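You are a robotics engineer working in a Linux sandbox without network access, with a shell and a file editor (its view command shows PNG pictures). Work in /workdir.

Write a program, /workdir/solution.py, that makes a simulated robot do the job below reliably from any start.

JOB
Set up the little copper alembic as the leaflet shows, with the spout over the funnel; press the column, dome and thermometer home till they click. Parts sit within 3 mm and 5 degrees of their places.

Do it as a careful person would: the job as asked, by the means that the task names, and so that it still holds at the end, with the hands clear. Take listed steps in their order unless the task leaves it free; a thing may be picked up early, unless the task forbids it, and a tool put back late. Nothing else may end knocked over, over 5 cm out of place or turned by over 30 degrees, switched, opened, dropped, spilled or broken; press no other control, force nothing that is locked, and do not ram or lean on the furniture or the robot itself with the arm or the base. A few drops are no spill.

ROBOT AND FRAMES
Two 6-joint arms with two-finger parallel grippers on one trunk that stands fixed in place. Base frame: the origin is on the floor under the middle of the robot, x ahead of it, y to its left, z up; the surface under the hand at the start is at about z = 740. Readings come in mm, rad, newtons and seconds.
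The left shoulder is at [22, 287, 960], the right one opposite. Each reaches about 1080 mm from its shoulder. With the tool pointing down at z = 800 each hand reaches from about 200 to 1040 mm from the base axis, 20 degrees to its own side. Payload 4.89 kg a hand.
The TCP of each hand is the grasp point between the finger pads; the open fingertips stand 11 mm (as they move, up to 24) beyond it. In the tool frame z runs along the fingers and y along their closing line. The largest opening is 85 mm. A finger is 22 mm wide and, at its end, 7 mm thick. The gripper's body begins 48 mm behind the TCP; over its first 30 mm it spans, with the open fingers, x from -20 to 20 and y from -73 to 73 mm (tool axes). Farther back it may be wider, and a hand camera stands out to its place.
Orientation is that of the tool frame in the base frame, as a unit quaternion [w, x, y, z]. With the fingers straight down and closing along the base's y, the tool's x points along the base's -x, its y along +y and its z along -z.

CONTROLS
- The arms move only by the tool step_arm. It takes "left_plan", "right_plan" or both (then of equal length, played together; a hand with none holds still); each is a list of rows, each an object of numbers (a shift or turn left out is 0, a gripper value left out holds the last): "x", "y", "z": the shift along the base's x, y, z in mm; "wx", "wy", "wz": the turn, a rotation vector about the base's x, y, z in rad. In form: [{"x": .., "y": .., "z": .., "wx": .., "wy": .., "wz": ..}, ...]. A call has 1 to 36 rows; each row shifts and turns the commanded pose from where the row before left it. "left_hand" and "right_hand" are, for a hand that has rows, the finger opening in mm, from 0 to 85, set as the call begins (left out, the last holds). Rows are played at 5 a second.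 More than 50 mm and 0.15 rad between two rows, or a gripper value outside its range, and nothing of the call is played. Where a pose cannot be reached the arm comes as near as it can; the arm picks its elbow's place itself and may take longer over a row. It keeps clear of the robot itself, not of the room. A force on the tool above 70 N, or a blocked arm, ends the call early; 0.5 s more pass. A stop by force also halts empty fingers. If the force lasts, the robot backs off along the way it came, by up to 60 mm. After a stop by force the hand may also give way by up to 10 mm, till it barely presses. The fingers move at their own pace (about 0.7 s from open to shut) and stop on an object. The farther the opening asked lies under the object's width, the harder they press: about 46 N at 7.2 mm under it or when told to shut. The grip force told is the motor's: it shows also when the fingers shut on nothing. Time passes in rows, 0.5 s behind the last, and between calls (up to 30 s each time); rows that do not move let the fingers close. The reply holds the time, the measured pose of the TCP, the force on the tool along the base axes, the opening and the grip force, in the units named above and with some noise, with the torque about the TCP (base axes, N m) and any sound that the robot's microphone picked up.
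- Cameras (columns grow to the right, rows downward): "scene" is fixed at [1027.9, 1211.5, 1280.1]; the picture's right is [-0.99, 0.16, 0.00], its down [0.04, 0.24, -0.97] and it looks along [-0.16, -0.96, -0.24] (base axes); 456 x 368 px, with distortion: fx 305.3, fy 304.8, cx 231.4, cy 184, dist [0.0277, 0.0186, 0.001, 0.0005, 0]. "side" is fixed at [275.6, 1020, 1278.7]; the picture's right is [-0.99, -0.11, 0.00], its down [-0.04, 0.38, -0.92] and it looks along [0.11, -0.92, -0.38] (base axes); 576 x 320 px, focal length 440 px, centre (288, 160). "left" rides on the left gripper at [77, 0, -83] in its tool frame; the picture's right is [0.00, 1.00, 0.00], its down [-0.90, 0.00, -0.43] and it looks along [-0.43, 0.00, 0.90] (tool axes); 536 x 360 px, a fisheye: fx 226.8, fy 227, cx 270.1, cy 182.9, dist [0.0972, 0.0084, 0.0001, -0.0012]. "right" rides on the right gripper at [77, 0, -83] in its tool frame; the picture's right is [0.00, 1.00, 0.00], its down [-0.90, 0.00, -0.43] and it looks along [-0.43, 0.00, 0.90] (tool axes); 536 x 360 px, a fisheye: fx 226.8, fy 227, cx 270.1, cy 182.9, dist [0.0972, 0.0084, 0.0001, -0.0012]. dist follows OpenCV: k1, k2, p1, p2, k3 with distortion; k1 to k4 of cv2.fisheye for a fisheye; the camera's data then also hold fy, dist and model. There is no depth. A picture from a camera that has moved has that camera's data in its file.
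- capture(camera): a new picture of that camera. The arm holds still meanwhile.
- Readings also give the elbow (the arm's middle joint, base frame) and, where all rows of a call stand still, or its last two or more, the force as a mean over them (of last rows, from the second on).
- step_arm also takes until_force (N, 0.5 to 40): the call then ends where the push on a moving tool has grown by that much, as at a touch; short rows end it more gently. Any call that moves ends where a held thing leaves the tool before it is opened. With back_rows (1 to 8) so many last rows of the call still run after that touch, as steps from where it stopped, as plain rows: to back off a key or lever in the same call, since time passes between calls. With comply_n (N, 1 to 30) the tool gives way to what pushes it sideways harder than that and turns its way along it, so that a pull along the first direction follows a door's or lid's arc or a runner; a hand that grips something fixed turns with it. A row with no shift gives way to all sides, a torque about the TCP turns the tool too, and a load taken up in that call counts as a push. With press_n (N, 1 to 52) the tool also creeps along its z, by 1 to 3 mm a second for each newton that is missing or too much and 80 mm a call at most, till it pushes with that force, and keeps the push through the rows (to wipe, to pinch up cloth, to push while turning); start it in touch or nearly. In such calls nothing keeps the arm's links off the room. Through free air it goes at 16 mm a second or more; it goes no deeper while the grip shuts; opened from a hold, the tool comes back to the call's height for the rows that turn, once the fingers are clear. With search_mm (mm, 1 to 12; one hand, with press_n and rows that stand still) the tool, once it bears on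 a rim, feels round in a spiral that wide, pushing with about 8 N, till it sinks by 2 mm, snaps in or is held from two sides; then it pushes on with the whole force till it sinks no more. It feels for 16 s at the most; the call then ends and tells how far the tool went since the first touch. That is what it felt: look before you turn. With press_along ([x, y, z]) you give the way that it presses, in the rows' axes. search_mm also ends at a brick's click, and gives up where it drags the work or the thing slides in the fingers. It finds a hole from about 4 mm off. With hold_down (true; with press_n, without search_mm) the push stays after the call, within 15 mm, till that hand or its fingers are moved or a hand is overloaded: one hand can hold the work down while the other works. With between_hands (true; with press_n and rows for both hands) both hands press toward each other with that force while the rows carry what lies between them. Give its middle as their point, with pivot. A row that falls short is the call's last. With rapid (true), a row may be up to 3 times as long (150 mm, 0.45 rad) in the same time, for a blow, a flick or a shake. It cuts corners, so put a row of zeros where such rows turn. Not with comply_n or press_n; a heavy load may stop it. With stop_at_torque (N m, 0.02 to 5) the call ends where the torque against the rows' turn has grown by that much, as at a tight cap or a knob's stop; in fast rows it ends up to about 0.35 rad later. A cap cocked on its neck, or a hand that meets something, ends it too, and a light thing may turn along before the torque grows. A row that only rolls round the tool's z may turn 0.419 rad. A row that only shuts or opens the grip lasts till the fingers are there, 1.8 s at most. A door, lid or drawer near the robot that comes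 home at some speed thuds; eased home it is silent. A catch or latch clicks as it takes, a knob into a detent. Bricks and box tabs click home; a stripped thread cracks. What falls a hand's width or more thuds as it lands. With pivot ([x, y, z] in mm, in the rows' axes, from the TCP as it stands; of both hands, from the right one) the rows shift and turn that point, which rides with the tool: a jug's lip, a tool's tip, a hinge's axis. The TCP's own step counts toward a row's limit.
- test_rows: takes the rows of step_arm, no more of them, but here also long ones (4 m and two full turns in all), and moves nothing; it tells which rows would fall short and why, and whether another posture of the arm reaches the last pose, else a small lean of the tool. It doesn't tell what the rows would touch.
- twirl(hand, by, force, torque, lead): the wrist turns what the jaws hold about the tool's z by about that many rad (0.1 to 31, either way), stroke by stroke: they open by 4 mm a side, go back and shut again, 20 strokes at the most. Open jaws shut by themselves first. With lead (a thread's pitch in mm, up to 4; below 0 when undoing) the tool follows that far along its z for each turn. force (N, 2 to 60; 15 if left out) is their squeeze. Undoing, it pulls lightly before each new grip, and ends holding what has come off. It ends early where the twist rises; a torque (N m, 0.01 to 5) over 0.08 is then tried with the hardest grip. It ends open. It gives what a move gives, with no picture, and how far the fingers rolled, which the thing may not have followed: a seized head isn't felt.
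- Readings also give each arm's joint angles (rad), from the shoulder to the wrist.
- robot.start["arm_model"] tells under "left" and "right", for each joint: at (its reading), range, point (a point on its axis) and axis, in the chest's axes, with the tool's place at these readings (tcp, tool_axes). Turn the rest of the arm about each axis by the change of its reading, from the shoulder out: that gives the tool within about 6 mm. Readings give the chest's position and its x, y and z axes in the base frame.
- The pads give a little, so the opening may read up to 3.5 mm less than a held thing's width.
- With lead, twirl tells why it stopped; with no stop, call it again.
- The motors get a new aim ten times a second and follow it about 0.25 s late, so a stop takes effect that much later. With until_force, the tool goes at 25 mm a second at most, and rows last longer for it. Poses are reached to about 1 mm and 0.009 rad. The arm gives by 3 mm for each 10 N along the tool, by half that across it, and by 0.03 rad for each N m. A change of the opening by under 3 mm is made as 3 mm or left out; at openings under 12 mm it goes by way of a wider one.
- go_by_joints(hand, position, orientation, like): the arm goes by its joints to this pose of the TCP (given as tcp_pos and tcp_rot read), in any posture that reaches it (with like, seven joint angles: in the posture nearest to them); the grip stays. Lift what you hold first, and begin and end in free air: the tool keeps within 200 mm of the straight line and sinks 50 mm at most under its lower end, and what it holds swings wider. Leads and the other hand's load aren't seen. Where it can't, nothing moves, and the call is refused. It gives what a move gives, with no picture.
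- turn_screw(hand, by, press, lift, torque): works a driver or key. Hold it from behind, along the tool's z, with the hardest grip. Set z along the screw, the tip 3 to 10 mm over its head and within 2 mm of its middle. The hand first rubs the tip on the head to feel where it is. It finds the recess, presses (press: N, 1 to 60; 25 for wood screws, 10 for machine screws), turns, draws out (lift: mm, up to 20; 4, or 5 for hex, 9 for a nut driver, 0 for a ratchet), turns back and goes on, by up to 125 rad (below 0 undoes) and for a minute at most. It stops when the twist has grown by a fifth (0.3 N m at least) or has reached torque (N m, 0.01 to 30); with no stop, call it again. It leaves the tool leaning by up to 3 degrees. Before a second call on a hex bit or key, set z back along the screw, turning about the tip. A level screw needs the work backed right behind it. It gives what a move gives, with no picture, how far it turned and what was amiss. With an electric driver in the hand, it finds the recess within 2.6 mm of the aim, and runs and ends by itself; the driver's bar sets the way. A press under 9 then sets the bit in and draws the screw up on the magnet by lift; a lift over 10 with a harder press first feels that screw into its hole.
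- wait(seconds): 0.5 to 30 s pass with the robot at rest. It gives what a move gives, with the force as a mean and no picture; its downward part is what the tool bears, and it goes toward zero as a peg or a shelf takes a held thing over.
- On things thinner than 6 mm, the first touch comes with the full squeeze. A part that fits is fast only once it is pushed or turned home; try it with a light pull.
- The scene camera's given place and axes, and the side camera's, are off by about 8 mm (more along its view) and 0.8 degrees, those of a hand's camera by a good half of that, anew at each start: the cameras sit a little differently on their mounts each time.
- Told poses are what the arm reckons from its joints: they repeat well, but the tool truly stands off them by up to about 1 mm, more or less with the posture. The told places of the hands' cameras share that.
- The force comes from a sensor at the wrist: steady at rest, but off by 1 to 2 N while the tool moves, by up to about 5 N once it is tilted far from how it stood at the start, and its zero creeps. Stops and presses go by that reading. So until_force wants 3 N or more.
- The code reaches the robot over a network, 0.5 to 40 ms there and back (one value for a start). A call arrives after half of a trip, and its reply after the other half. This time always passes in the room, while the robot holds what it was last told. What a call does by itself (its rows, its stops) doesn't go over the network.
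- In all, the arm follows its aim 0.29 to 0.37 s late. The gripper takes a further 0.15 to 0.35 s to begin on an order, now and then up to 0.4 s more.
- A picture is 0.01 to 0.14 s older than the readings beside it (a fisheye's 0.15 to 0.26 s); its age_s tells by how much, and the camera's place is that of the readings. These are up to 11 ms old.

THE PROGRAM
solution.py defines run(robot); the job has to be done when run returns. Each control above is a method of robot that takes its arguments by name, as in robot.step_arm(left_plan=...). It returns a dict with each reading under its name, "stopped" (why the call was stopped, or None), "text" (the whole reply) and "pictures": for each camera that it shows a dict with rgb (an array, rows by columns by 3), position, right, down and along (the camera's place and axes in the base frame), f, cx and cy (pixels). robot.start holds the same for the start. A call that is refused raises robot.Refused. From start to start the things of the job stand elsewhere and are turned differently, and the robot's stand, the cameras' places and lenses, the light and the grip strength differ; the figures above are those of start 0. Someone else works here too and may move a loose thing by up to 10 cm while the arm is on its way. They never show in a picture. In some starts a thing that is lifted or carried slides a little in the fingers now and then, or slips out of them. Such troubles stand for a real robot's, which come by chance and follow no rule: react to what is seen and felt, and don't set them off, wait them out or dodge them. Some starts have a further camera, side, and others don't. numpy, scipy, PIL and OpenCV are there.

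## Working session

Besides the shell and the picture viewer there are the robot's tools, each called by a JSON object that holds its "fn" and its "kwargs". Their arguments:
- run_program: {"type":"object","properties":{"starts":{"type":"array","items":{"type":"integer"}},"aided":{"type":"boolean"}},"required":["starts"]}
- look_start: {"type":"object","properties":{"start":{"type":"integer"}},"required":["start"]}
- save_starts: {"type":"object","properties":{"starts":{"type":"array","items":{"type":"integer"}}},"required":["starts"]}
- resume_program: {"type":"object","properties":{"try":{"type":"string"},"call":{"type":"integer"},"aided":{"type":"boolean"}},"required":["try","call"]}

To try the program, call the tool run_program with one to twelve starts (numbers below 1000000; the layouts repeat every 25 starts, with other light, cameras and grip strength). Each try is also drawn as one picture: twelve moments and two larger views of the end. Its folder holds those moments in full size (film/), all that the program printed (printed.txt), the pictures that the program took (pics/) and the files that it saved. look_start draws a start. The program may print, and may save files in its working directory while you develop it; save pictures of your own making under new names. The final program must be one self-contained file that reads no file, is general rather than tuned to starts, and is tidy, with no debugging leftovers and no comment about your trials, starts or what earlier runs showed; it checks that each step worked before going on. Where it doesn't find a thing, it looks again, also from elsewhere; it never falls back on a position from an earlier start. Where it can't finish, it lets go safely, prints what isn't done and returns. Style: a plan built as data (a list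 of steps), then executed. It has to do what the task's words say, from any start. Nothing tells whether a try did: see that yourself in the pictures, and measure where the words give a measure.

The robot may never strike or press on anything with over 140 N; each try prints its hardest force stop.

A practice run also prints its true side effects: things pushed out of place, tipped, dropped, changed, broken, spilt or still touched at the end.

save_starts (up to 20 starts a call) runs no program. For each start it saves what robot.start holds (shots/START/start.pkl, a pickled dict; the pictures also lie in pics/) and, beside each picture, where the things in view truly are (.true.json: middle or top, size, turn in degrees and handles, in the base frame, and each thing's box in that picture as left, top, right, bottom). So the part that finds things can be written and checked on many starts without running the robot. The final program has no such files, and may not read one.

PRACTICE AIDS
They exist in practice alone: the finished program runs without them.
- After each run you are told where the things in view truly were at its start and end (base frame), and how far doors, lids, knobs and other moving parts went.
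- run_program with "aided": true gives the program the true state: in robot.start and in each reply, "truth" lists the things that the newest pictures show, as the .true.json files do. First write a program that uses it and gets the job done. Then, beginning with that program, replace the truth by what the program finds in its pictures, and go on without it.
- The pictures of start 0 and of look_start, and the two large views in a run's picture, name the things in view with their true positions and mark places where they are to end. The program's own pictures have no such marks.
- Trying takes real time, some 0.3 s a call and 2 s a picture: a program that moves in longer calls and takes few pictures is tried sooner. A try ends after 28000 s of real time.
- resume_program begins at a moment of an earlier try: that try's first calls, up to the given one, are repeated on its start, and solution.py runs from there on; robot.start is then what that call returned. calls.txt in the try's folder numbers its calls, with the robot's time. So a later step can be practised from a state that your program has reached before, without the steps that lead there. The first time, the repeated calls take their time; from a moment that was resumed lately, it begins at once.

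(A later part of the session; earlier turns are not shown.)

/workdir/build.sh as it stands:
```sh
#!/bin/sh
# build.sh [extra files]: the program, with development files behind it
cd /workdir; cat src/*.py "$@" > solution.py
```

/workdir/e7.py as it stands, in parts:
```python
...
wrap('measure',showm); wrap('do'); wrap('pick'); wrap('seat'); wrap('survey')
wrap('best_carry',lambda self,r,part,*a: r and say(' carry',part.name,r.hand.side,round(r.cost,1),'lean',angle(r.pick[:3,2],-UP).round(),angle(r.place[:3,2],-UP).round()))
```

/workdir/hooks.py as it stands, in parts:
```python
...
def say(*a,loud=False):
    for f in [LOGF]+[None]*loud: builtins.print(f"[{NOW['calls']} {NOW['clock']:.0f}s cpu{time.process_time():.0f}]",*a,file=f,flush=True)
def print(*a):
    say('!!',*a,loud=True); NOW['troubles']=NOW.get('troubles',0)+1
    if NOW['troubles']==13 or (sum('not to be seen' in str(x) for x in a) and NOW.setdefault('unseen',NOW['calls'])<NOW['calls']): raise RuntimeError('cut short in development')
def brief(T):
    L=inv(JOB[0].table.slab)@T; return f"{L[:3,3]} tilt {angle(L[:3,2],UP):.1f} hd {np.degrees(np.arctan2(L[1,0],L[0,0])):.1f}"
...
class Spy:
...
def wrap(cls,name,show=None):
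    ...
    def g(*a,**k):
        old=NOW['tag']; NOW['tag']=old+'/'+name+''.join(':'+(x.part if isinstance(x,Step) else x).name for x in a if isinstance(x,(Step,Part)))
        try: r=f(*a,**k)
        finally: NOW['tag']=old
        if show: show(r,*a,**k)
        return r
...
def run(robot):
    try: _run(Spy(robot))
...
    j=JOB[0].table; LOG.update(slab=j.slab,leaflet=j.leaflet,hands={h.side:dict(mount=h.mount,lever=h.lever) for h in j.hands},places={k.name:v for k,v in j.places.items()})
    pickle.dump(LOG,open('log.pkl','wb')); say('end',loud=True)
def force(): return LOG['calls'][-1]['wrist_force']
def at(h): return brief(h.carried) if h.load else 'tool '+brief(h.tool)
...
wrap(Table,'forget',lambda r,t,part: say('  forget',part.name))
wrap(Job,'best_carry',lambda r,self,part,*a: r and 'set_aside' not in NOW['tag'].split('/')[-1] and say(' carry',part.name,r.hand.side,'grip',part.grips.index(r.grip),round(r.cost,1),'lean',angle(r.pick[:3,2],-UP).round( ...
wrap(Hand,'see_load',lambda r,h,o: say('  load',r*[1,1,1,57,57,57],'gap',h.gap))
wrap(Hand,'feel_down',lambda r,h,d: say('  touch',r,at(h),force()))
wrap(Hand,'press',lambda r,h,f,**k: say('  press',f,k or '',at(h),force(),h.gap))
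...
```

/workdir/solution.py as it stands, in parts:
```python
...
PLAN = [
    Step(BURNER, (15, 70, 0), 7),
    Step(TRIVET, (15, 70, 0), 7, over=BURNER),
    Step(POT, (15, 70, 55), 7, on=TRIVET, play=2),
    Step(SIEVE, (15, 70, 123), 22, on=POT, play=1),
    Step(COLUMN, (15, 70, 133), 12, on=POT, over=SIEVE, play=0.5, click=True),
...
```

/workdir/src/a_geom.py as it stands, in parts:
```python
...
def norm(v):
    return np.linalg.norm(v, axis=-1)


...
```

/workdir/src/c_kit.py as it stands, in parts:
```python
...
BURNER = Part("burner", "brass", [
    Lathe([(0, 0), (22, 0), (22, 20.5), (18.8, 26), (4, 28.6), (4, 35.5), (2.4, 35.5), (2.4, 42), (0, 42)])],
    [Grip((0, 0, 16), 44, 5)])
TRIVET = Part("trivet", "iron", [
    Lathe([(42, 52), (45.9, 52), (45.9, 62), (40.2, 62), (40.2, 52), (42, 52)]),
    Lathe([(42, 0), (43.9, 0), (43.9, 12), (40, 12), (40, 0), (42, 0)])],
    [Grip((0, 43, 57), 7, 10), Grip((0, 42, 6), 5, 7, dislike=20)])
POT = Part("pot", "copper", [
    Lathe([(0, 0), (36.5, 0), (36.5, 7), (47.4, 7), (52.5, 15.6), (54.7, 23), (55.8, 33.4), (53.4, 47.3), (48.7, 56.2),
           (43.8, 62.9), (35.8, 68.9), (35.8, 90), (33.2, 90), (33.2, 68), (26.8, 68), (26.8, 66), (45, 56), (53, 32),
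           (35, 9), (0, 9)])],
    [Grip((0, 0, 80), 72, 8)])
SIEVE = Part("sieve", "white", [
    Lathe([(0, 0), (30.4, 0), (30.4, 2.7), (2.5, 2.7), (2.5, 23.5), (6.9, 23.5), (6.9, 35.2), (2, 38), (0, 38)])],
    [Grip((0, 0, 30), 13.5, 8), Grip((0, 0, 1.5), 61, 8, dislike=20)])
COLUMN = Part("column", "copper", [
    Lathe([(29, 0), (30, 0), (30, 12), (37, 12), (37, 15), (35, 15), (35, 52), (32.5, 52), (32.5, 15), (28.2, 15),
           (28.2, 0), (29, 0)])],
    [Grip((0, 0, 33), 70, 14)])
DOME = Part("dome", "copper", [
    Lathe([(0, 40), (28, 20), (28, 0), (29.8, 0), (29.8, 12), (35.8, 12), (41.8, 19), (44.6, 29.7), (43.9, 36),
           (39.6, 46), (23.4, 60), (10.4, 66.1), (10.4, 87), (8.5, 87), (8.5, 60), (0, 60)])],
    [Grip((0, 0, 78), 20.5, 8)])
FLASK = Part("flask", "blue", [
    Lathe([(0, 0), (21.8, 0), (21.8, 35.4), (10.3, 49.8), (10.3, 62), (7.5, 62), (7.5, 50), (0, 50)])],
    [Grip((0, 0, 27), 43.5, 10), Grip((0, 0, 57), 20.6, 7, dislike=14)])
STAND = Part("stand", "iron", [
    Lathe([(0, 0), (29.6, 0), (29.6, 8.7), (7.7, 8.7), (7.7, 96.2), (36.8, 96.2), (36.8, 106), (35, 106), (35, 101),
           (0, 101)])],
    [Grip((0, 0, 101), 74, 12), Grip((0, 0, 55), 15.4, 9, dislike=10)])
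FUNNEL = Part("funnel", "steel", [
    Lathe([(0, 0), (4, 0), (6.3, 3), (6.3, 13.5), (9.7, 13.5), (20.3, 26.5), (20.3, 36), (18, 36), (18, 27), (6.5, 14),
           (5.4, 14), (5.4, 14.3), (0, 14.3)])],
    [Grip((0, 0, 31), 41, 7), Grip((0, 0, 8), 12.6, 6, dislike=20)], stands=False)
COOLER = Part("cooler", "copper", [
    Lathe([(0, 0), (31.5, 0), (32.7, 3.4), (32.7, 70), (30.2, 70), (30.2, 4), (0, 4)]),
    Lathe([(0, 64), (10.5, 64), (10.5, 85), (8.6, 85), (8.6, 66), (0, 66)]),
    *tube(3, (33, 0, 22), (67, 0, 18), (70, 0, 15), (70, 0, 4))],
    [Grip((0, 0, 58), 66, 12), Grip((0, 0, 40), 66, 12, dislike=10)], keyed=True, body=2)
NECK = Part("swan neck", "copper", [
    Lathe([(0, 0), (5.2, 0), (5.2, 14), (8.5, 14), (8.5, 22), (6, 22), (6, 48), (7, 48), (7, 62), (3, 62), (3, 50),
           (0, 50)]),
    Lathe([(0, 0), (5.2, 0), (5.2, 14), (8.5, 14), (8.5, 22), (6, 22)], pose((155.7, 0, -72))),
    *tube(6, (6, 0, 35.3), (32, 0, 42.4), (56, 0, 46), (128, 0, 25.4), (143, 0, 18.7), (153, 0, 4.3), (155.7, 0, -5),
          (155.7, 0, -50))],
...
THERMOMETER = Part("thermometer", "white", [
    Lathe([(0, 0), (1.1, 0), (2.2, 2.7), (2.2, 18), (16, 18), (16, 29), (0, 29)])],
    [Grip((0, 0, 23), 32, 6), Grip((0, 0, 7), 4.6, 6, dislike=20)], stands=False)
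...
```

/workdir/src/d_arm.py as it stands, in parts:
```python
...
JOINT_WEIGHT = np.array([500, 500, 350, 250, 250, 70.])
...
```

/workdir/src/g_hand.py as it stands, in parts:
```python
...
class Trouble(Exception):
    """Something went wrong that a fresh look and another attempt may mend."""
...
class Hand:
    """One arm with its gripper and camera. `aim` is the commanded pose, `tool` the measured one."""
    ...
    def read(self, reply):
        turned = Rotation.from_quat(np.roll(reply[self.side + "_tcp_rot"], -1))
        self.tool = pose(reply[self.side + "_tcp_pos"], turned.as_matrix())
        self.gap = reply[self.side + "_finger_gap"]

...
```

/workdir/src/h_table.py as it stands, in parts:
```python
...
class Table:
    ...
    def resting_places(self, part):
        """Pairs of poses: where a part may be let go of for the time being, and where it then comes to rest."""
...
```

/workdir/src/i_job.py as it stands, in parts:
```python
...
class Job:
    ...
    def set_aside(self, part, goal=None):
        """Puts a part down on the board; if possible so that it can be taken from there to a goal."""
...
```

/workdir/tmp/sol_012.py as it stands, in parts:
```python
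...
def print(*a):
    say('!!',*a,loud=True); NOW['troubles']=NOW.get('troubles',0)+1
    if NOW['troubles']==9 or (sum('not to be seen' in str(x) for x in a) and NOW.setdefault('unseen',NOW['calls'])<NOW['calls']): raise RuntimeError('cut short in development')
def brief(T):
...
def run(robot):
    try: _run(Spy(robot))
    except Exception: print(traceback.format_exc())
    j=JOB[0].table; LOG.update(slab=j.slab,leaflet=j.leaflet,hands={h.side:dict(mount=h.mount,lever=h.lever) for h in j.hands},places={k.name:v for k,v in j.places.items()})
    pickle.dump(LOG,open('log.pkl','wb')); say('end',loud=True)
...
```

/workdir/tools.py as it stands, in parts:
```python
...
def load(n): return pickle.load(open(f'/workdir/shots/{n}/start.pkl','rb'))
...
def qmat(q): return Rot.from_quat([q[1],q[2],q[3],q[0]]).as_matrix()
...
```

```bash
cd /workdir; cat > mishaps.py <<'E'
# development only: drops and lays down parts to exercise the recovery
DROP=[]; LAY=[]; RNG=[None]
_init2=Job.__init__
def init2(self,robot):
    _init2(self,robot); g=RNG[0]=np.random.default_rng(int(np.sum(robot.start['pictures']['left']['rgb'],dtype=np.int64)))
    DROP.extend([[FUNNEL,NECK,THERMOMETER][k] for k in g.choice(3,2,False)]+[[STAND,FLASK,COOLER,SIEVE][g.integers(4)]])
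    LAY.extend([p for p in [[BURNER,TRIVET,POT,SIEVE,COLUMN,DOME,FLASK,STAND,COOLER][k] for k in g.choice(9,2,False)] if p not in DROP])
    say('drop',[p.name for p in DROP],'lay',[p.name for p in LAY],loud=True)
Job.__init__=init2
_swing=Hand.swing_to
def swing_to(self,posture,gap=None):
    if self.load and self.load.part in DROP:
        DROP.remove(self.load.part); q=self.posture; n=max(norm((posture-q)*JOINT_WEIGHT),1); a=min(RNG[0].uniform(0,90)/n,.5)
        _swing(self,q+a*(posture-q)); self.load.lost=True; T=self.tool
        _swing(self,q+min(a+30/n,1)*(posture-q),self.load.grip.opening); raise Trouble('test drop of '+self.load.part.name)
    _swing(self,posture,gap)
Hand.swing_to=swing_to
_do=Job.do
def do(self,step,leniency):
    part,t=step.part,self.table
    if part in LAY:
        LAY.remove(part); C=[c for c in t.resting_places(part) if c[0][2,2]<.1]; f=t.resting_places
        t.resting_places=lambda p:[C[k] for k in RNG[0].permutation(len(C))]
        try: return self.set_aside(part)
        finally: del t.resting_places
    _do(self,step,leniency)
Job.do=do
E
sed -i "s/NOW\['troubles'\]==9/NOW['troubles']==13/" hooks.py
python - <<'E'
s=open('/workdir/hooks.py').read()
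s=s.replace("except Exception: print(traceback.format_exc())","except Exception as e: say(str(e) if 'cut short' in str(e) else traceback.format_exc()[-900:],loud=True)")
s=s.replace("r and say(' carry',part.name,r.hand.side,","r and 'set_aside' not in NOW['tag'].split('/')[-1] and say(' carry',part.name,r.hand.side,'grip',part.grips.index(r.grip),")
s+="wrap(Job,'fetch',lambda r,self,hand,part,goal: say(' fetched',part.name,'for',brief(goal)))\n"
open('/workdir/hooks.py','w').write(s)
E
./build.sh hooks.py mishaps.py; python -c "import solution"; rm -f log.txt
```

```text
(no output)
```

{"fn": "run_program", "kwargs": {"starts": [105,101,102,106,110,111,113,114], "aided": true}}

```text
start 105: the program ran to its end; ended at 240 s after 64 calls; force stops 0; side effects: herb still burner is still touched; picture: runs/013_start105/film.png
truly, at the start (base frame, mm): spirit burner middle [531.0, 235.0, 771.0], turned -100.0 degrees; iron trivet middle [274.0, 392.0, 779.0], turned -109.0 degrees; still pot middle [498.0, 428.0, 791.0], turned -179.0 degrees; herb sieve middle [296.0, 73.0, 769.0], turned -120.0 degrees; cooler stand middle [642.0, 42.0, 793.0], turned -137.0 degrees; coil cooler middle [541.0, -328.0, 792.0], turned -63.0 degrees; little flask middle [317.0, -231.0, 781.0], turned -18.0 degrees; little funnel middle [371.0, -416.0, 753.0], turned -16.0 degrees; swan neck middle [305.0, -78.0, 819.0], turned -90.0 degrees; still column middle [435.0, 215.0, 776.0], turned -90.0 degrees; onion dome middle [315.0, 207.0, 793.0], turned -90.0 degrees; still thermometer middle [242.0, -323.0, 754.0], turned -81.0 degrees; alembic leaflet middle [731.0, -242.0, 873.0], turned -92.0 degrees; stone slab middle [475.0, 0.0, 764.0], turned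 -90.0 degrees; little blue t-shirt middle [736.0, 383.0, 775.0], its own corners (two of the hem, then the upper outer ends) [[661.0, 384.0, 742.0], [727.0, 390.0, 741.0], [789.0, 291.0, 741.0], [678.0, 465.0, 741.0]], the middle of its top edge [826.0, 360.0, 742.0], 21% lying open; alembic work board middle [420.0, 0.0, 790.0], turned -90.0 degrees
truly, at the end (base frame, mm): spirit burner middle [490.0, 70.0, 793.0], turned -100.0 degrees; iron trivet middle [274.0, 392.0, 778.0], turned -109.0 degrees; still pot middle [498.0, 428.0, 791.0], turned -179.0 degrees; herb sieve middle [296.0, 73.0, 769.0], turned -120.0 degrees; cooler stand middle [642.0, 42.0, 793.0], turned -137.0 degrees; coil cooler middle [541.0, -328.0, 792.0], turned -63.0 degrees; little flask middle [317.0, -231.0, 781.0], turned -18.0 degrees; little funnel middle [371.0, -416.0, 753.0], turned -16.0 degrees; swan neck middle [305.0, -78.0, 819.0], turned -90.0 degrees; still column middle [435.0, 215.0, 776.0], turned -90.0 degrees; onion dome middle [315.0, 207.0, 793.0], turned -90.0 degrees; still thermometer middle [242.0, -323.0, 754.0], turned -81.0 degrees; stone slab middle [475.0, 0.0, 764.0], turned -90.0 degrees; alembic work board middle [420.0, 0.0, 790.0], turned -90.0 degrees; alembic leaflet middle [731.0, -242.0, 873.0], turned -92.0 degrees; wax frame middle [505.0, 232.0, 442.0], turned -90.0 degrees
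[0 0s cpu2] drop ['funnel', 'thermometer', 'cooler'] lay ['pot', 'flask']
[64 240s cpu57] ile "solution.py", line 1581, in complete
    self.do(step, 0.4 * failures[step])
    ~~~~~~~^^^^^^^^^^^^^^^^^^^^^^^^^^^^
  File "solution.py", line 1703, in do
    _do(self,step,leniency)
    ~~~^^^^^^^^^^^^^^^^^^^^
  File "solution.py", line 1648, in g
    try: r=f(*a,**k)
           ~^^^^^^^^
  File "solution.py", line 1531, in do
    self.seat(hand, step, goal)
    ~~~~~~~~~^^^^^^^^^^^^^^^^^^
  File "solution.py", line 1648, in g
    try: r=f(*a,**k)
           ~^^^^^^^^
  File "solution.py", line 1448, in seat
    if self.lower(hand, goal, step.depth, radius, step.click):
       ~~~~~~~~~~^^^^^^^^^^^^^^^^^^^^^^^^^^^^^^^^^^^^^^^^^^^^
  File "solution.py", line 1437, in lower
    hand.press(**options)
    ~~~~~~~~~~^^^^^^^^^^^
  File "solution.py", line 1650, in g
    if show: show(r,*a,**k)
             ~~~~^^^^^^^^^^
TypeError: <lambda>() missing 1 required positional argument: 'f'

[64 240s cpu57] end

start 101: the program ran to its end; ended at 230 s after 61 calls; force stops 0; side effects: herb still burner is still touched; picture: runs/013_start101/film.png
truly, at the start (base frame, mm): spirit burner middle [675.0, 282.0, 771.0], turned 113.0 degrees; iron trivet middle [447.0, 428.0, 781.0], turned 163.0 degrees; still pot middle [622.0, 404.0, 795.0], turned -178.0 degrees; herb sieve middle [418.0, 148.0, 769.0], turned 22.0 degrees; cooler stand middle [655.0, -219.0, 803.0], turned -176.0 degrees; coil cooler middle [647.0, -369.0, 786.0], turned -141.0 degrees; little flask middle [539.0, -327.0, 781.0], turned -79.0 degrees; little funnel middle [467.0, -154.0, 768.0], turned -93.0 degrees; swan neck middle [455.0, -28.0, 819.0], turned -90.0 degrees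; still column middle [585.0, 265.0, 776.0], turned -90.0 degrees; onion dome middle [472.0, 307.0, 793.0], turned -93.0 degrees; still thermometer middle [405.0, -227.0, 764.0], turned -153.0 degrees; little blue t-shirt middle [886.0, 433.0, 775.0], its own corners (two of the hem, then the upper outer ends) [[811.0, 434.0, 742.0], [877.0, 440.0, 741.0], [939.0, 341.0, 741.0], [828.0, 515.0, 741.0]], the middle of its top edge [976.0, 410.0, 742.0], 21% lying open; stone slab middle [625.0, 50.0, 764.0], turned -90.0 degrees; alembic work board middle [570.0, 50.0, 790.0], turned -90.0 degrees
truly, at the end (base frame, mm): spirit burner middle [639.0, 120.0, 793.0], turned 113.0 degrees; iron trivet middle [447.0, 428.0, 781.0], turned 162.0 degrees; still pot middle [622.0, 404.0, 795.0], turned -178.0 degrees; herb sieve middle [418.0, 148.0, 769.0], turned 22.0 degrees; cooler stand middle [655.0, -219.0, 803.0], turned -176.0 degrees; coil cooler middle [647.0, -369.0, 786.0], turned -141.0 degrees; little flask middle [539.0, -327.0, 781.0], turned -79.0 degrees; little funnel middle [467.0, -154.0, 768.0], turned -93.0 degrees; swan neck middle [455.0, -28.0, 819.0], turned -90.0 degrees; still column middle [585.0, 265.0, 776.0], turned -90.0 degrees; onion dome middle [472.0, 307.0, 793.0], turned -93.0 degrees; still thermometer middle [405.0, -227.0, 764.0], turned -153.0 degrees; stone slab middle [625.0, 50.0, 764.0], turned -90.0 degrees; alembic work board middle [570.0, 50.0, 790.0], turned -90.0 degrees; little blue t-shirt middle [886.0, 433.0, 775.0], its own corners (two of the hem, then the upper outer ends) [[811.0, 434.0, 742.0], [877.0, 440.0, 741.0], [939.0, 341.0, 741.0], [828.0, 515.0, 741.0]], the middle of its top edge [976.0, 410.0, 742.0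], 21% lying open; alembic leaflet middle [931.0, -188.0, 873.0], turned -86.0 degrees
[0 0s cpu2] drop ['funnel', 'swan neck', 'stand'] lay ['sieve', 'trivet']
[61 230s cpu57] ile "solution.py", line 1581, in complete
    self.do(step, 0.4 * failures[step])
    ~~~~~~~^^^^^^^^^^^^^^^^^^^^^^^^^^^^
  File "solution.py", line 1703, in do
    _do(self,step,leniency)
    ~~~^^^^^^^^^^^^^^^^^^^^
  File "solution.py", line 1648, in g
    try: r=f(*a,**k)
           ~^^^^^^^^
  File "solution.py", line 1531, in do
    self.seat(hand, step, goal)
    ~~~~~~~~~^^^^^^^^^^^^^^^^^^
  File "solution.py", line 1648, in g
    try: r=f(*a,**k)
           ~^^^^^^^^
  File "solution.py", line 1448, in seat
    if self.lower(hand, goal, step.depth, radius, step.click):
       ~~~~~~~~~~^^^^^^^^^^^^^^^^^^^^^^^^^^^^^^^^^^^^^^^^^^^^
  File "solution.py", line 1437, in lower
    hand.press(**options)
    ~~~~~~~~~~^^^^^^^^^^^
  File "solution.py", line 1650, in g
    if show: show(r,*a,**k)
             ~~~~^^^^^^^^^^
TypeError: <lambda>() missing 1 required positional argument: 'f'

[61 230s cpu57] end

start 102: the program ran to its end; ended at 220 s after 62 calls; force stops 0; side effects: herb still burner is still touched; picture: runs/013_start102/film.png
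truly, at the start (base frame, mm): spirit burner middle [577.0, 202.0, 771.0], turned -11.0 degrees; iron trivet middle [331.0, 429.0, 777.0], turned 126.0 degrees; still pot middle [515.0, 388.0, 795.0], turned -60.0 degrees; herb sieve middle [312.0, 85.0, 769.0], turned -124.0 degrees; cooler stand middle [526.0, -271.0, 803.0], turned -123.0 degrees; coil cooler middle [556.0, -380.0, 792.0], turned 88.0 degrees; little flask middle [412.0, -255.0, 781.0], turned -105.0 degrees; little funnel middle [388.0, -380.0, 768.0], turned -138.0 degrees; swan neck middle [305.0, -78.0, 819.0], turned -90.0 degrees; still column middle [444.0, 244.0, 776.0], turned -103.0 degrees; onion dome middle [315.0, 207.0, 793.0], turned -90.0 degrees; still thermometer middle [284.0, -362.0, 764.0], turned 26.0 degrees; alembic leaflet middle [767.0, -191.0, 873.0], turned -77.0 degrees; little blue t-shirt middle [736.0, 383.0, 775.0], its own corners (two of the hem, then the upper outer ends) [[661.0, 384.0, 742.0], [727.0, 390.0, 741.0], [789.0, 291.0, 741.0], [678.0, 465.0, 741.0]], the middle of its top edge [826.0, 360.0, 742.0], 21% lying open; stone slab middle [475.0, 0.0, 764.0], turned -90.0 degrees; alembic work board middle [420.0, 0.0, 790.0], turned -90.0 degrees
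truly, at the end (base frame, mm): spirit burner middle [546.0, 199.0, 772.0], turned -135.0 degrees; iron trivet middle [331.0, 429.0, 777.0], turned 126.0 degrees; still pot middle [515.0, 388.0, 795.0], turned -60.0 degrees; herb sieve middle [312.0, 85.0, 769.0], turned -125.0 degrees; cooler stand middle [526.0, -271.0, 803.0], turned -123.0 degrees; coil cooler middle [556.0, -380.0, 792.0], turned 88.0 degrees; little flask middle [412.0, -255.0, 781.0], turned -105.0 degrees; little funnel middle [388.0, -380.0, 768.0], turned -138.0 degrees; swan neck middle [305.0, -78.0, 819.0], turned -90.0 degrees; still column middle [444.0, 244.0, 776.0], turned -103.0 degrees; onion dome middle [315.0, 207.0, 793.0], turned -90.0 degrees; still thermometer middle [284.0, -362.0, 764.0], turned 26.0 degrees; stone slab middle [475.0, 0.0, 764.0], turned -90.0 degrees; alembic work board middle [420.0, 0.0, 790.0], turned -90.0 degrees; little blue t-shirt middle [736.0, 383.0, 775.0], its own corners (two of the hem, then the upper outer ends) [[661.0, 384.0, 742.0], [727.0, 390.0, 741.0], [789.0, 291.0, 741.0], [678.0, 465.0, 741.0]], the middle of its top edge [826.0, 360.0, 742.0], 21% lying open; wax frame middle [505.0, 232.0, 442.0], turned -90.0 degrees
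[0 0s cpu2] drop ['funnel', 'swan neck', 'flask'] lay ['burner', 'stand']
[62 220s cpu69]  job.complete()
    ~~~~~~~~~~~~^^
  File "solution.py", line 1581, in complete
    self.do(step, 0.4 * failures[step])
    ~~~~~~~^^^^^^^^^^^^^^^^^^^^^^^^^^^^
  File "solution.py", line 1701, in do
    try: return self.set_aside(part)
                ~~~~~~~~~~~~~~^^^^^^
  File "solution.py", line 1648, in g
    try: r=f(*a,**k)
           ~^^^^^^^^
  File "solution.py", line 1485, in set_aside
    self.set_down(hand, T)
    ~~~~~~~~~~~~~^^^^^^^^^
  File "solution.py", line 1648, in g
    try: r=f(*a,**k)
           ~^^^^^^^^
  File "solution.py", line 1443, in set_down
    self.lower(hand, goal, 14, 4)
    ~~~~~~~~~~^^^^^^^^^^^^^^^^^^^
  File "solution.py", line 1437, in lower
    hand.press(**options)
    ~~~~~~~~~~^^^^^^^^^^^
  File "solution.py", line 1650, in g
    if show: show(r,*a,**k)
             ~~~~^^^^^^^^^^
TypeError: <lambda>() missing 1 required positional argument: 'f'

[62 220s cpu69] end

start 106: the program ran to its end; ended at 206 s after 59 calls; force stops 0; side effects: herb still burner is still touched; picture: runs/013_start106/film.png
truly, at the start (base frame, mm): spirit burner middle [633.0, 41.0, 761.0], turned -127.0 degrees; iron trivet middle [346.0, 269.0, 781.0], turned 51.0 degrees; still pot middle [526.0, 312.0, 793.0], turned -135.0 degrees; herb sieve middle [333.0, 10.0, 769.0], turned 38.0 degrees; cooler stand middle [530.0, -325.0, 803.0], turned -90.0 degrees; coil cooler middle [466.0, -467.0, 792.0], turned -161.0 degrees; little flask middle [374.0, -356.0, 781.0], turned 45.0 degrees; little funnel middle [338.0, -498.0, 768.0], turned -33.0 degrees; swan neck middle [305.0, -178.0, 819.0], turned -90.0 degrees;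 still column middle [405.0, 135.0, 776.0], turned -35.0 degrees; onion dome middle [275.0, 127.0, 793.0], turned -31.0 degrees; still thermometer middle [238.0, -294.0, 754.0], turned -26.0 degrees; alembic leaflet middle [748.0, -322.0, 873.0], turned -87.0 degrees; little blue t-shirt middle [736.0, 283.0, 775.0], its own corners (two of the hem, then the upper outer ends) [[661.0, 285.0, 742.0], [727.0, 290.0, 741.0], [789.0, 192.0, 741.0], [678.0, 365.0, 741.0]], the middle of its top edge [826.0, 260.0, 742.0], 21% lying open; stone slab middle [475.0, -100.0, 764.0], turned -90.0 degrees; alembic work board middle [420.0, -100.0, 790.0], turned -90.0 degrees
truly, at the end (base frame, mm): spirit burner middle [490.0, -30.0, 793.0], turned -112.0 degrees; iron trivet middle [346.0, 269.0, 781.0], turned 51.0 degrees; still pot middle [526.0, 312.0, 793.0], turned -135.0 degrees; herb sieve middle [333.0, 10.0, 769.0], turned 38.0 degrees; cooler stand middle [530.0, -325.0, 803.0], turned -90.0 degrees; coil cooler middle [466.0, -467.0, 792.0], turned -161.0 degrees; little flask middle [374.0, -356.0, 781.0], turned 45.0 degrees; little funnel middle [338.0, -498.0, 768.0], turned -33.0 degrees; swan neck middle [305.0, -178.0, 819.0], turned -90.0 degrees; still column middle [405.0, 135.0, 776.0], turned -35.0 degrees; onion dome middle [275.0, 127.0, 793.0], turned -31.0 degrees; still thermometer middle [238.0, -294.0, 754.0], turned -26.0 degrees; stone slab middle [475.0, -100.0, 764.0], turned -90.0 degrees; alembic work board middle [420.0, -100.0, 790.0], turned -90.0 degrees; alembic leaflet middle [748.0, -322.0, 873.0], turned -87.0 degrees; little blue t-shirt middle [736.0, 283.0, 775.0], its own corners (two of the hem, then the upper outer ends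) [[661.0, 285.0, 742.0], [727.0, 290.0, 741.0], [789.0, 192.0, 741.0], [678.0, 365.0, 741.0]], the middle of its top edge [826.0, 260.0, 742.0], 21% lying open
[0 0s cpu2] drop ['thermometer', 'swan neck', 'sieve'] lay ['pot', 'column']
[59 206s cpu56] ile "solution.py", line 1581, in complete
    self.do(step, 0.4 * failures[step])
    ~~~~~~~^^^^^^^^^^^^^^^^^^^^^^^^^^^^
  File "solution.py", line 1703, in do
    _do(self,step,leniency)
    ~~~^^^^^^^^^^^^^^^^^^^^
  File "solution.py", line 1648, in g
    try: r=f(*a,**k)
           ~^^^^^^^^
  File "solution.py", line 1531, in do
    self.seat(hand, step, goal)
    ~~~~~~~~~^^^^^^^^^^^^^^^^^^
  File "solution.py", line 1648, in g
    try: r=f(*a,**k)
           ~^^^^^^^^
  File "solution.py", line 1448, in seat
    if self.lower(hand, goal, step.depth, radius, step.click):
       ~~~~~~~~~~^^^^^^^^^^^^^^^^^^^^^^^^^^^^^^^^^^^^^^^^^^^^
  File "solution.py", line 1437, in lower
    hand.press(**options)
    ~~~~~~~~~~^^^^^^^^^^^
  File "solution.py", line 1650, in g
    if show: show(r,*a,**k)
             ~~~~^^^^^^^^^^
TypeError: <lambda>() missing 1 required positional argument: 'f'

[59 206s cpu56] end

start 110: the program ran to its end; ended at 221 s after 65 calls; force stops 0; side effects: herb still burner is still touched; picture: runs/013_start110/film.png
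truly, at the start (base frame, mm): spirit burner middle [613.0, 178.0, 766.0], turned -40.0 degrees; iron trivet middle [327.0, 384.0, 781.0], turned 141.0 degrees; still pot middle [532.0, 348.0, 795.0], turned -22.0 degrees; herb sieve middle [263.0, 61.0, 769.0], turned 176.0 degrees; cooler stand middle [551.0, -234.0, 803.0], turned -3.0 degrees; coil cooler middle [512.0, -417.0, 790.0], turned 138.0 degrees; little flask middle [325.0, -226.0, 781.0], turned 88.0 degrees; little funnel middle [323.0, -394.0, 768.0], turned 21.0 degrees; swan neck middle [305.0, -78.0, 819.0], turned -90.0 degrees; still column middle [435.0, 215.0, 776.0], turned -90.0 degrees; onion dome middle [315.0, 207.0, 793.0], turned -90.0 degrees; still thermometer middle [239.0, -268.0, 754.0], turned 180.0 degrees; little blue t-shirt middle [736.0, 383.0, 775.0], its own corners (two of the hem, then the upper outer ends) [[661.0, 384.0, 742.0], [727.0, 390.0, 741.0], [789.0, 291.0, 741.0], [678.0, 465.0, 741.0]], the middle of its top edge [826.0, 360.0, 742.0], 21% lying open; alembic leaflet middle [731.0, -246.0, 873.0], turned -83.0 degrees; stone slab middle [475.0, 0.0, 764.0], turned -90.0 degrees; alembic work board middle [420.0, 0.0, 790.0], turned -90.0 degrees
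truly, at the end (base frame, mm): spirit burner middle [490.0, 70.0, 793.0], turned -27.0 degrees; iron trivet middle [327.0, 384.0, 781.0], turned 141.0 degrees; still pot middle [532.0, 348.0, 795.0], turned -22.0 degrees; herb sieve middle [263.0, 61.0, 769.0], turned 176.0 degrees; cooler stand middle [551.0, -234.0, 803.0], turned -3.0 degrees; coil cooler middle [512.0, -417.0, 790.0], turned 138.0 degrees; little flask middle [325.0, -226.0, 781.0], turned 88.0 degrees; little funnel middle [323.0, -394.0, 768.0], turned 21.0 degrees; swan neck middle [305.0, -78.0, 819.0], turned -90.0 degrees; still column middle [435.0, 215.0, 776.0], turned -90.0 degrees; onion dome middle [315.0, 207.0, 793.0], turned -90.0 degrees; still thermometer middle [239.0, -268.0, 754.0], turned 180.0 degrees; stone slab middle [475.0, 0.0, 764.0], turned -90.0 degrees; alembic work board middle [420.0, 0.0, 790.0], turned -90.0 degrees; alembic leaflet middle [731.0, -246.0, 873.0], turned -83.0 degrees; little blue t-shirt middle [736.0, 383.0, 775.0], its own corners (two of the hem, then the upper outer ends) [[661.0, 384.0, 742.0], [727.0, 390.0, 741.0], [789.0, 291.0, 741.0], [678.0, 465.0, 741.0]], the middle of its top edge [826.0, 360.0, 742.0], 21% lying open
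[0 0s cpu2] drop ['swan neck', 'thermometer', 'flask'] lay ['column', 'pot']
[65 221s cpu54] ile "solution.py", line 1581, in complete
    self.do(step, 0.4 * failures[step])
    ~~~~~~~^^^^^^^^^^^^^^^^^^^^^^^^^^^^
  File "solution.py", line 1703, in do
    _do(self,step,leniency)
    ~~~^^^^^^^^^^^^^^^^^^^^
  File "solution.py", line 1648, in g
    try: r=f(*a,**k)
           ~^^^^^^^^
  File "solution.py", line 1531, in do
    self.seat(hand, step, goal)
    ~~~~~~~~~^^^^^^^^^^^^^^^^^^
  File "solution.py", line 1648, in g
    try: r=f(*a,**k)
           ~^^^^^^^^
  File "solution.py", line 1448, in seat
    if self.lower(hand, goal, step.depth, radius, step.click):
       ~~~~~~~~~~^^^^^^^^^^^^^^^^^^^^^^^^^^^^^^^^^^^^^^^^^^^^
  File "solution.py", line 1437, in lower
    hand.press(**options)
    ~~~~~~~~~~^^^^^^^^^^^
  File "solution.py", line 1650, in g
    if show: show(r,*a,**k)
             ~~~~^^^^^^^^^^
TypeError: <lambda>() missing 1 required positional argument: 'f'

[65 221s cpu54] end

start 111: the program ran to its end; ended at 373 s after 103 calls; force stops 0; side effects: herb still burner is still touched; picture: runs/013_start111/film.png
truly, at the start (base frame, mm): spirit burner middle [616.0, 194.0, 771.0], turned 54.0 degrees; iron trivet middle [365.0, 334.0, 778.0], turned 82.0 degrees; still pot middle [638.0, 317.0, 795.0], turned -50.0 degrees; herb sieve middle [379.0, 16.0, 769.0], turned 79.0 degrees; cooler stand middle [626.0, -484.0, 797.0], turned -11.0 degrees; coil cooler middle [610.0, -308.0, 792.0], turned -162.0 degrees; little flask middle [417.0, -412.0, 781.0], turned -153.0 degrees; little funnel middle [481.0, -316.0, 768.0], turned 101.0 degrees; swan neck middle [405.0, -128.0, 819.0], turned -90.0 degrees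; still column middle [535.0, 165.0, 776.0], turned -90.0 degrees; onion dome middle [386.0, 164.0, 793.0], turned -11.0 degrees; still thermometer middle [341.0, -247.0, 754.0], turned -10.0 degrees; little blue t-shirt middle [836.0, 333.0, 775.0], its own corners (two of the hem, then the upper outer ends) [[761.0, 334.0, 742.0], [827.0, 340.0, 741.0], [889.0, 241.0, 741.0], [778.0, 415.0, 741.0]], the middle of its top edge [926.0, 310.0, 742.0], 21% lying open; alembic leaflet middle [873.0, -317.0, 873.0], turned -99.0 degrees; stone slab middle [575.0, -50.0, 764.0], turned -90.0 degrees; alembic work board middle [520.0, -50.0, 790.0], turned -90.0 degrees
truly, at the end (base frame, mm): spirit burner middle [590.0, 20.0, 793.0], turned 70.0 degrees; iron trivet middle [365.0, 334.0, 778.0], turned 82.0 degrees; still pot middle [638.0, 317.0, 795.0], turned -50.0 degrees; herb sieve middle [379.0, 16.0, 769.0], turned 79.0 degrees; cooler stand middle [626.0, -484.0, 797.0], turned -11.0 degrees; coil cooler middle [610.0, -308.0, 792.0], turned -162.0 degrees; little flask middle [417.0, -412.0, 781.0], turned -153.0 degrees; little funnel middle [481.0, -316.0, 768.0], turned 101.0 degrees; swan neck middle [405.0, -128.0, 819.0], turned -90.0 degrees; still column middle [535.0, 165.0, 776.0], turned -90.0 degrees; onion dome middle [386.0, 164.0, 793.0], turned -11.0 degrees; still thermometer middle [341.0, -247.0, 754.0], turned -10.0 degrees; stone slab middle [575.0, -50.0, 764.0], turned -90.0 degrees; alembic work board middle [520.0, -50.0, 790.0], turned -90.0 degrees; frame feeder middle [605.0, 126.0, 442.0], turned -90.0 degrees; wax frame middle [605.0, 182.0, 442.0], turned -90.0 degrees
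[0 0s cpu2] drop ['swan neck', 'funnel', 'sieve'] lay ['pot']
[103 373s cpu90] ile "solution.py", line 1581, in complete
    self.do(step, 0.4 * failures[step])
    ~~~~~~~^^^^^^^^^^^^^^^^^^^^^^^^^^^^
  File "solution.py", line 1703, in do
    _do(self,step,leniency)
    ~~~^^^^^^^^^^^^^^^^^^^^
  File "solution.py", line 1648, in g
    try: r=f(*a,**k)
           ~^^^^^^^^
  File "solution.py", line 1531, in do
    self.seat(hand, step, goal)
    ~~~~~~~~~^^^^^^^^^^^^^^^^^^
  File "solution.py", line 1648, in g
    try: r=f(*a,**k)
           ~^^^^^^^^
  File "solution.py", line 1448, in seat
    if self.lower(hand, goal, step.depth, radius, step.click):
       ~~~~~~~~~~^^^^^^^^^^^^^^^^^^^^^^^^^^^^^^^^^^^^^^^^^^^^
  File "solution.py", line 1437, in lower
    hand.press(**options)
    ~~~~~~~~~~^^^^^^^^^^^
  File "solution.py", line 1650, in g
    if show: show(r,*a,**k)
             ~~~~^^^^^^^^^^
TypeError: <lambda>() missing 1 required positional argument: 'f'

[103 373s cpu90] end

start 113: the program ran to its end; ended at 271 s after 85 calls; force stops 0; side effects: herb still burner is still touched; picture: runs/013_start113/film.png
truly, at the start (base frame, mm): spirit burner middle [676.0, -6.0, 761.0], turned -150.0 degrees; iron trivet middle [410.0, 304.0, 781.0], turned -26.0 degrees; still pot middle [593.0, 241.0, 795.0], turned 2.0 degrees; herb sieve middle [388.0, 56.0, 769.0], turned 4.0 degrees; cooler stand middle [609.0, -317.0, 803.0], turned -72.0 degrees; coil cooler middle [590.0, -460.0, 792.0], turned 102.0 degrees; little flask middle [464.0, -437.0, 781.0], turned -31.0 degrees; little funnel middle [332.0, -372.0, 768.0], turned 68.0 degrees; swan neck middle [355.0, -128.0, 819.0], turned -90.0 degrees; still column middle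 [463.0, 155.0, 776.0], turned -91.0 degrees; onion dome middle [318.0, 174.0, 793.0], turned 0.0 degrees; still thermometer middle [362.0, -251.0, 764.0], turned 76.0 degrees; stone slab middle [525.0, -50.0, 764.0], turned -90.0 degrees; alembic leaflet middle [818.0, -309.0, 873.0], turned -82.0 degrees; little blue t-shirt middle [786.0, 333.0, 775.0], its own corners (two of the hem, then the upper outer ends) [[711.0, 334.0, 742.0], [777.0, 340.0, 741.0], [839.0, 241.0, 741.0], [728.0, 415.0, 741.0]], the middle of its top edge [876.0, 310.0, 742.0], 21% lying open; alembic work board middle [470.0, -50.0, 790.0], turned -90.0 degrees
truly, at the end (base frame, mm): spirit burner middle [540.0, 20.0, 793.0], turned -172.0 degrees; iron trivet middle [410.0, 304.0, 781.0], turned -26.0 degrees; still pot middle [593.0, 241.0, 795.0], turned 2.0 degrees; herb sieve middle [388.0, 56.0, 769.0], turned 4.0 degrees; cooler stand middle [609.0, -317.0, 803.0], turned -72.0 degrees; coil cooler middle [590.0, -460.0, 792.0], turned 102.0 degrees; little flask middle [464.0, -437.0, 781.0], turned -31.0 degrees; little funnel middle [332.0, -372.0, 768.0], turned 68.0 degrees; swan neck middle [355.0, -128.0, 819.0], turned -90.0 degrees; still column middle [463.0, 155.0, 776.0], turned -91.0 degrees; onion dome middle [318.0, 174.0, 793.0], turned 0.0 degrees; still thermometer middle [362.0, -251.0, 764.0], turned 76.0 degrees; stone slab middle [525.0, -50.0, 764.0], turned -90.0 degrees; alembic work board middle [470.0, -50.0, 790.0], turned -90.0 degrees; wax frame middle [555.0, 182.0, 442.0], turned -90.0 degrees; little blue t-shirt middle [786.0, 333.0, 775.0], its own corners (two of the hem, then the upper outer ends) [[711.0, 334.0, 742.0], [777.0, 340.0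, 741.0], [839.0, 241.0, 741.0], [728.0, 415.0, 741.0]], the middle of its top edge [876.0, 310.0, 742.0], 21% lying open
[0 0s cpu2] drop ['funnel', 'swan neck', 'cooler'] lay ['dome', 'sieve']
[51 182s cpu55] !! While setting the burner: the burner slipped out of the fingers
[85 272s cpu63] ile "solution.py", line 1581, in complete
    self.do(step, 0.4 * failures[step])
    ~~~~~~~^^^^^^^^^^^^^^^^^^^^^^^^^^^^
  File "solution.py", line 1703, in do
    _do(self,step,leniency)
    ~~~^^^^^^^^^^^^^^^^^^^^
  File "solution.py", line 1648, in g
    try: r=f(*a,**k)
           ~^^^^^^^^
  File "solution.py", line 1531, in do
    self.seat(hand, step, goal)
    ~~~~~~~~~^^^^^^^^^^^^^^^^^^
  File "solution.py", line 1648, in g
    try: r=f(*a,**k)
           ~^^^^^^^^
  File "solution.py", line 1448, in seat
    if self.lower(hand, goal, step.depth, radius, step.click):
       ~~~~~~~~~~^^^^^^^^^^^^^^^^^^^^^^^^^^^^^^^^^^^^^^^^^^^^
  File "solution.py", line 1437, in lower
    hand.press(**options)
    ~~~~~~~~~~^^^^^^^^^^^
  File "solution.py", line 1650, in g
    if show: show(r,*a,**k)
             ~~~~^^^^^^^^^^
TypeError: <lambda>() missing 1 required positional argument: 'f'

[85 272s cpu63] end

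start 114: the program ran to its end; ended at 229 s after 67 calls; force stops 0; side effects: herb still burner is still touched; picture: runs/013_start114/film.png
truly, at the start (base frame, mm): spirit burner middle [612.0, 85.0, 761.0], turned 12.0 degrees; iron trivet middle [377.0, 364.0, 781.0], turned 85.0 degrees; still pot middle [531.0, 423.0, 791.0], turned -27.0 degrees; herb sieve middle [270.0, 64.0, 769.0], turned 121.0 degrees; cooler stand middle [530.0, -225.0, 803.0], turned -90.0 degrees; coil cooler middle [509.0, -335.0, 792.0], turned -90.0 degrees; little flask middle [325.0, -368.0, 781.0], turned -8.0 degrees; little funnel middle [412.0, -301.0, 768.0], turned -37.0 degrees; swan neck middle [305.0, -78.0, 819.0], turned -90.0 degrees; still column middle [435.0, 215.0, 776.0], turned -90.0 degrees; onion dome middle [315.0, 207.0, 793.0], turned -90.0 degrees; still thermometer middle [257.0, -300.0, 764.0], turned -62.0 degrees; alembic leaflet middle [735.0, -273.0, 873.0], turned -94.0 degrees; little blue t-shirt middle [736.0, 383.0, 775.0], its own corners (two of the hem, then the upper outer ends) [[661.0, 384.0, 742.0], [727.0, 390.0, 741.0], [789.0, 291.0, 741.0], [678.0, 465.0, 741.0]], the middle of its top edge [826.0, 360.0, 742.0], 21% lying open; stone slab middle [475.0, 0.0, 764.0], turned -90.0 degrees
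truly, at the end (base frame, mm): spirit burner middle [344.0, 99.0, 772.0], turned 134.0 degrees; iron trivet middle [377.0, 364.0, 781.0], turned 85.0 degrees; still pot middle [531.0, 423.0, 791.0], turned -27.0 degrees; herb sieve middle [270.0, 64.0, 769.0], turned 121.0 degrees; cooler stand middle [530.0, -225.0, 803.0], turned -90.0 degrees; coil cooler middle [509.0, -335.0, 792.0], turned -90.0 degrees; little flask middle [325.0, -368.0, 781.0], turned -8.0 degrees; little funnel middle [412.0, -301.0, 768.0], turned -37.0 degrees; swan neck middle [305.0, -78.0, 819.0], turned -90.0 degrees; still column middle [435.0, 215.0, 776.0], turned -90.0 degrees; onion dome middle [315.0, 207.0, 793.0], turned -90.0 degrees; still thermometer middle [257.0, -300.0, 764.0], turned -62.0 degrees; alembic work board middle [420.0, 0.0, 790.0], turned -90.0 degrees; stone slab middle [475.0, 0.0, 764.0], turned -90.0 degrees
[0 0s cpu2] drop ['thermometer', 'swan neck', 'cooler'] lay ['burner']
[67 229s cpu57]  job.complete()
    ~~~~~~~~~~~~^^
  File "solution.py", line 1581, in complete
    self.do(step, 0.4 * failures[step])
    ~~~~~~~^^^^^^^^^^^^^^^^^^^^^^^^^^^^
  File "solution.py", line 1701, in do
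    try: return self.set_aside(part)
                ~~~~~~~~~~~~~~^^^^^^
  File "solution.py", line 1648, in g
    try: r=f(*a,**k)
           ~^^^^^^^^
  File "solution.py", line 1485, in set_aside
    self.set_down(hand, T)
    ~~~~~~~~~~~~~^^^^^^^^^
  File "solution.py", line 1648, in g
    try: r=f(*a,**k)
           ~^^^^^^^^
  File "solution.py", line 1443, in set_down
    self.lower(hand, goal, 14, 4)
    ~~~~~~~~~~^^^^^^^^^^^^^^^^^^^
  File "solution.py", line 1437, in lower
    hand.press(**options)
    ~~~~~~~~~~^^^^^^^^^^^
  File "solution.py", line 1650, in g
    if show: show(r,*a,**k)
             ~~~~^^^^^^^^^^
TypeError: <lambda>() missing 1 required positional argument: 'f'

[67 229s cpu57] end
```

```bash
cd /workdir; python - <<'E'
s=open('/workdir/hooks.py').read()
s=s.replace("lambda r,h,f,**k: say('  press',f,k or '',at(h),force(),h.gap)","lambda r,h,*a,**k: say('  press',*a,*k.values(),at(h),force(),h.gap)")
s=s.replace("        if show: show(r,*a,**k)\n","        try: show and show(r,*a,**k)\n        except Exception as e: say('hook error',name,repr(e))\n")
s=s.replace("traceback.format_exc()[-900:]","traceback.format_exc()[-350:]")
open('/workdir/hooks.py','w').write(s)
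E
cat > tmp/dry.py <<'E'
"dry run of solution.py (with hooks) on a kinematic fake; vision is stubbed with the poses of an earlier survey"
import sys,os,pickle,glob; sys.path.insert(0,'/workdir'); os.chdir('/workdir/tmp')
import tools, solution as S
from solution import *
run_,n=sys.argv[1],int(sys.argv[1].split('start')[1])%25
L=pickle.load(open(glob.glob(f'/workdir/runs/{run_}*/log.pkl')[0],'rb')); s=tools.load(n); s['text']='chest axes'; s['stopped']=None
P={st.part:T for st in PLAN for k,T in [v for v in L['views'] if '/do' in v['tag']][0]['places'].items() if k==st.part.name}
class Rb:
    start=s; Refused=OSError
    def capture(self,camera):
        h=S.JOB[0].table.hands[camera=='right']; C=h.tool@h.camera
        return {'pictures':{camera:dict(s['pictures'][camera],position=C[:3,3],right=C[:3,0],down=C[:3,1],along=C[:3,2])}}
    def step_arm(self,**k):
        s['stopped']=None; s['text']='chest axes'
        for h in('left','right'):
            rows=k.get(h+'_plan',[]); assert len(rows)<=36
            if rows and k.get('until_force')==4: rows=rows[:-10]; s['stopped']='force'
            for r in rows:
                d=np.array([r.get(a,0) for a in ('x','y','z','wx','wy','wz')]); assert norm(d[:3])<=50 and norm(d[3:])<=.15,d
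                s[h+'_tcp_pos']=np.array(s[h+'_tcp_pos'])+d[:3]; s['clock']+=.2
                M=Rotation.from_rotvec(d[3:]).as_matrix()@tools.qmat(s[h+'_tcp_rot']); s[h+'_tcp_rot']=np.roll(Rotation.from_matrix(M).as_quat(),1)
            if rows and 'press_n' in k:
                s['stopped']='press'
                if k['press_n']>25 and ('thermometer' not in S.NOW['tag'] or 'top' in S.NOW['tag']): s['text']='chest axes\nheard: snap'
            if h+'_hand' in k: s[h+'_finger_gap']=k[h+'_hand']+(14 if k[h+'_hand']<s[h+'_finger_gap'] and len(rows)==6 and 'fetch' in S.NOW['tag'] else 0)
            if k.get(h+'_hand')==0: s[h+'_finger_gap']=10
        return s
S.calibrate=lambda *a:(L['slab'],1); S.find_slab=lambda v:L['slab']; S.find_leaflet=lambda *a:L['leaflet']; S.fit=lambda sh,T,*a,**k:T; S.support=lambda *a:(1,100); S.likeness=lambda *a:1; S.spun=lambda p,T,*a:T
S.board_grey=lambda *a:np.full(3,4.7,np.float32)
def search(part,clues,slab,others,hints):
    T=S.JOB[0].table.last_seen.get(part)
    return 1,(T if T is not None and T[2,3]<800 and T[2,2]<.9 else P[part])
S.search=search
S.run(Rb())
E
./build.sh hooks.py mishaps.py; time timeout 550 python tmp/dry.py 012_start75; grep -c "hook error" tmp/log.txt; cut -c1-200 runs/013_start111/log.txt | grep -v "search" | head -8;  grep -h "slab\|search" runs/013_start111/log.txt | awk '{print $1,$5,$(NF-9),$(NF-8),$(NF-7),$(NF-6)}' | tr '\n' '|'
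```

```text
[0 0s cpu1] drop ['funnel', 'swan neck', 'sieve'] lay ['stand', 'column']
[147 321s cpu20] !! While setting the sieve: test drop of sieve
[210 451s cpu24] !! While setting the sieve: the sieve does not go into its seat
[262 529s cpu27] !! While setting the sieve: the sieve does not go into its seat
[314 607s cpu31] !! While setting the sieve: the sieve does not go into its seat
[366 684s cpu35] !! While setting the sieve: the sieve does not go into its seat
[418 761s cpu39] !! While setting the sieve: the sieve does not go into its seat
[469 838s cpu42] !! While setting the sieve: the sieve does not go into its seat
[469 838s cpu42] !! Giving up: the sieve does not go into its seat
[485 865s cpu42] !! Not done: sieve, column, dome, flask, stand, funnel, cooler, swan neck, thermometer
[485 865s cpu42] end
0
[0 0s cpu2] drop ['swan neck', 'funnel', 'sieve'] lay ['pot']
[42 132s cpu6] slab [575.1 -49.9 771.6] 0.69 [array([-4.7,  2.4, -6.1,  0.1,  0. ,  0. ]), array([ 3.5, -3. , -8.3, -0.1, -0.1, -0.1])]
[82 293s cpu64]   forget column
[82 293s cpu64]   forget thermometer
[82 293s cpu64]   forget sieve
[82 293s cpu64]   forget swan neck
[82 293s cpu64]   forget flask
[82 293s cpu64]   forget cooler
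[42 [575.1 0. ]), array([ 3.5,|[42 pot -0.2 64 [64, 38,|[42 dome 0.0 70 [70, 37,|[42 column -0.1 64 [64, 44,|[42 cooler 0.0 60 [62, 60,|[42 trivet 0.1 45 [45, 37,|[42 stand -120.0 47 [47, 34,|[42 flask -0.0 68 [68, 41,|[42 burner -0.0 72 [72, 61,|[42 swan -90.7 57 [58, 57,|[42 sieve -0.0 70 [70, 67,|[42 funnel -0.0 54 [54, 45,|[42 thermometer 0.0 60 [60, 27,|[82 pot 0.3 hd -0.3 68|[82 dome 0.1 hd -0.0 71|[82 column 0.5 hd -0.2 66|[82 cooler 0.3 hd 108.0 60|[82 trivet 120.0 65 [65, 52,|[82 stand -119.9 48 [48, 34,|[82 flask 0.7 hd -0.1 69|[82 burner 0.6 hd -0.0 72|[82 swan hd -90.4 60 [60,|[82 sieve 2.0 hd -0.0 68|[82 funnel -0.0 54 [54, 54,|[82 thermometer 0.0 56 [56, 48,|
real	0m42.308s
user	0m40.771s
sys	0m1.596s
```

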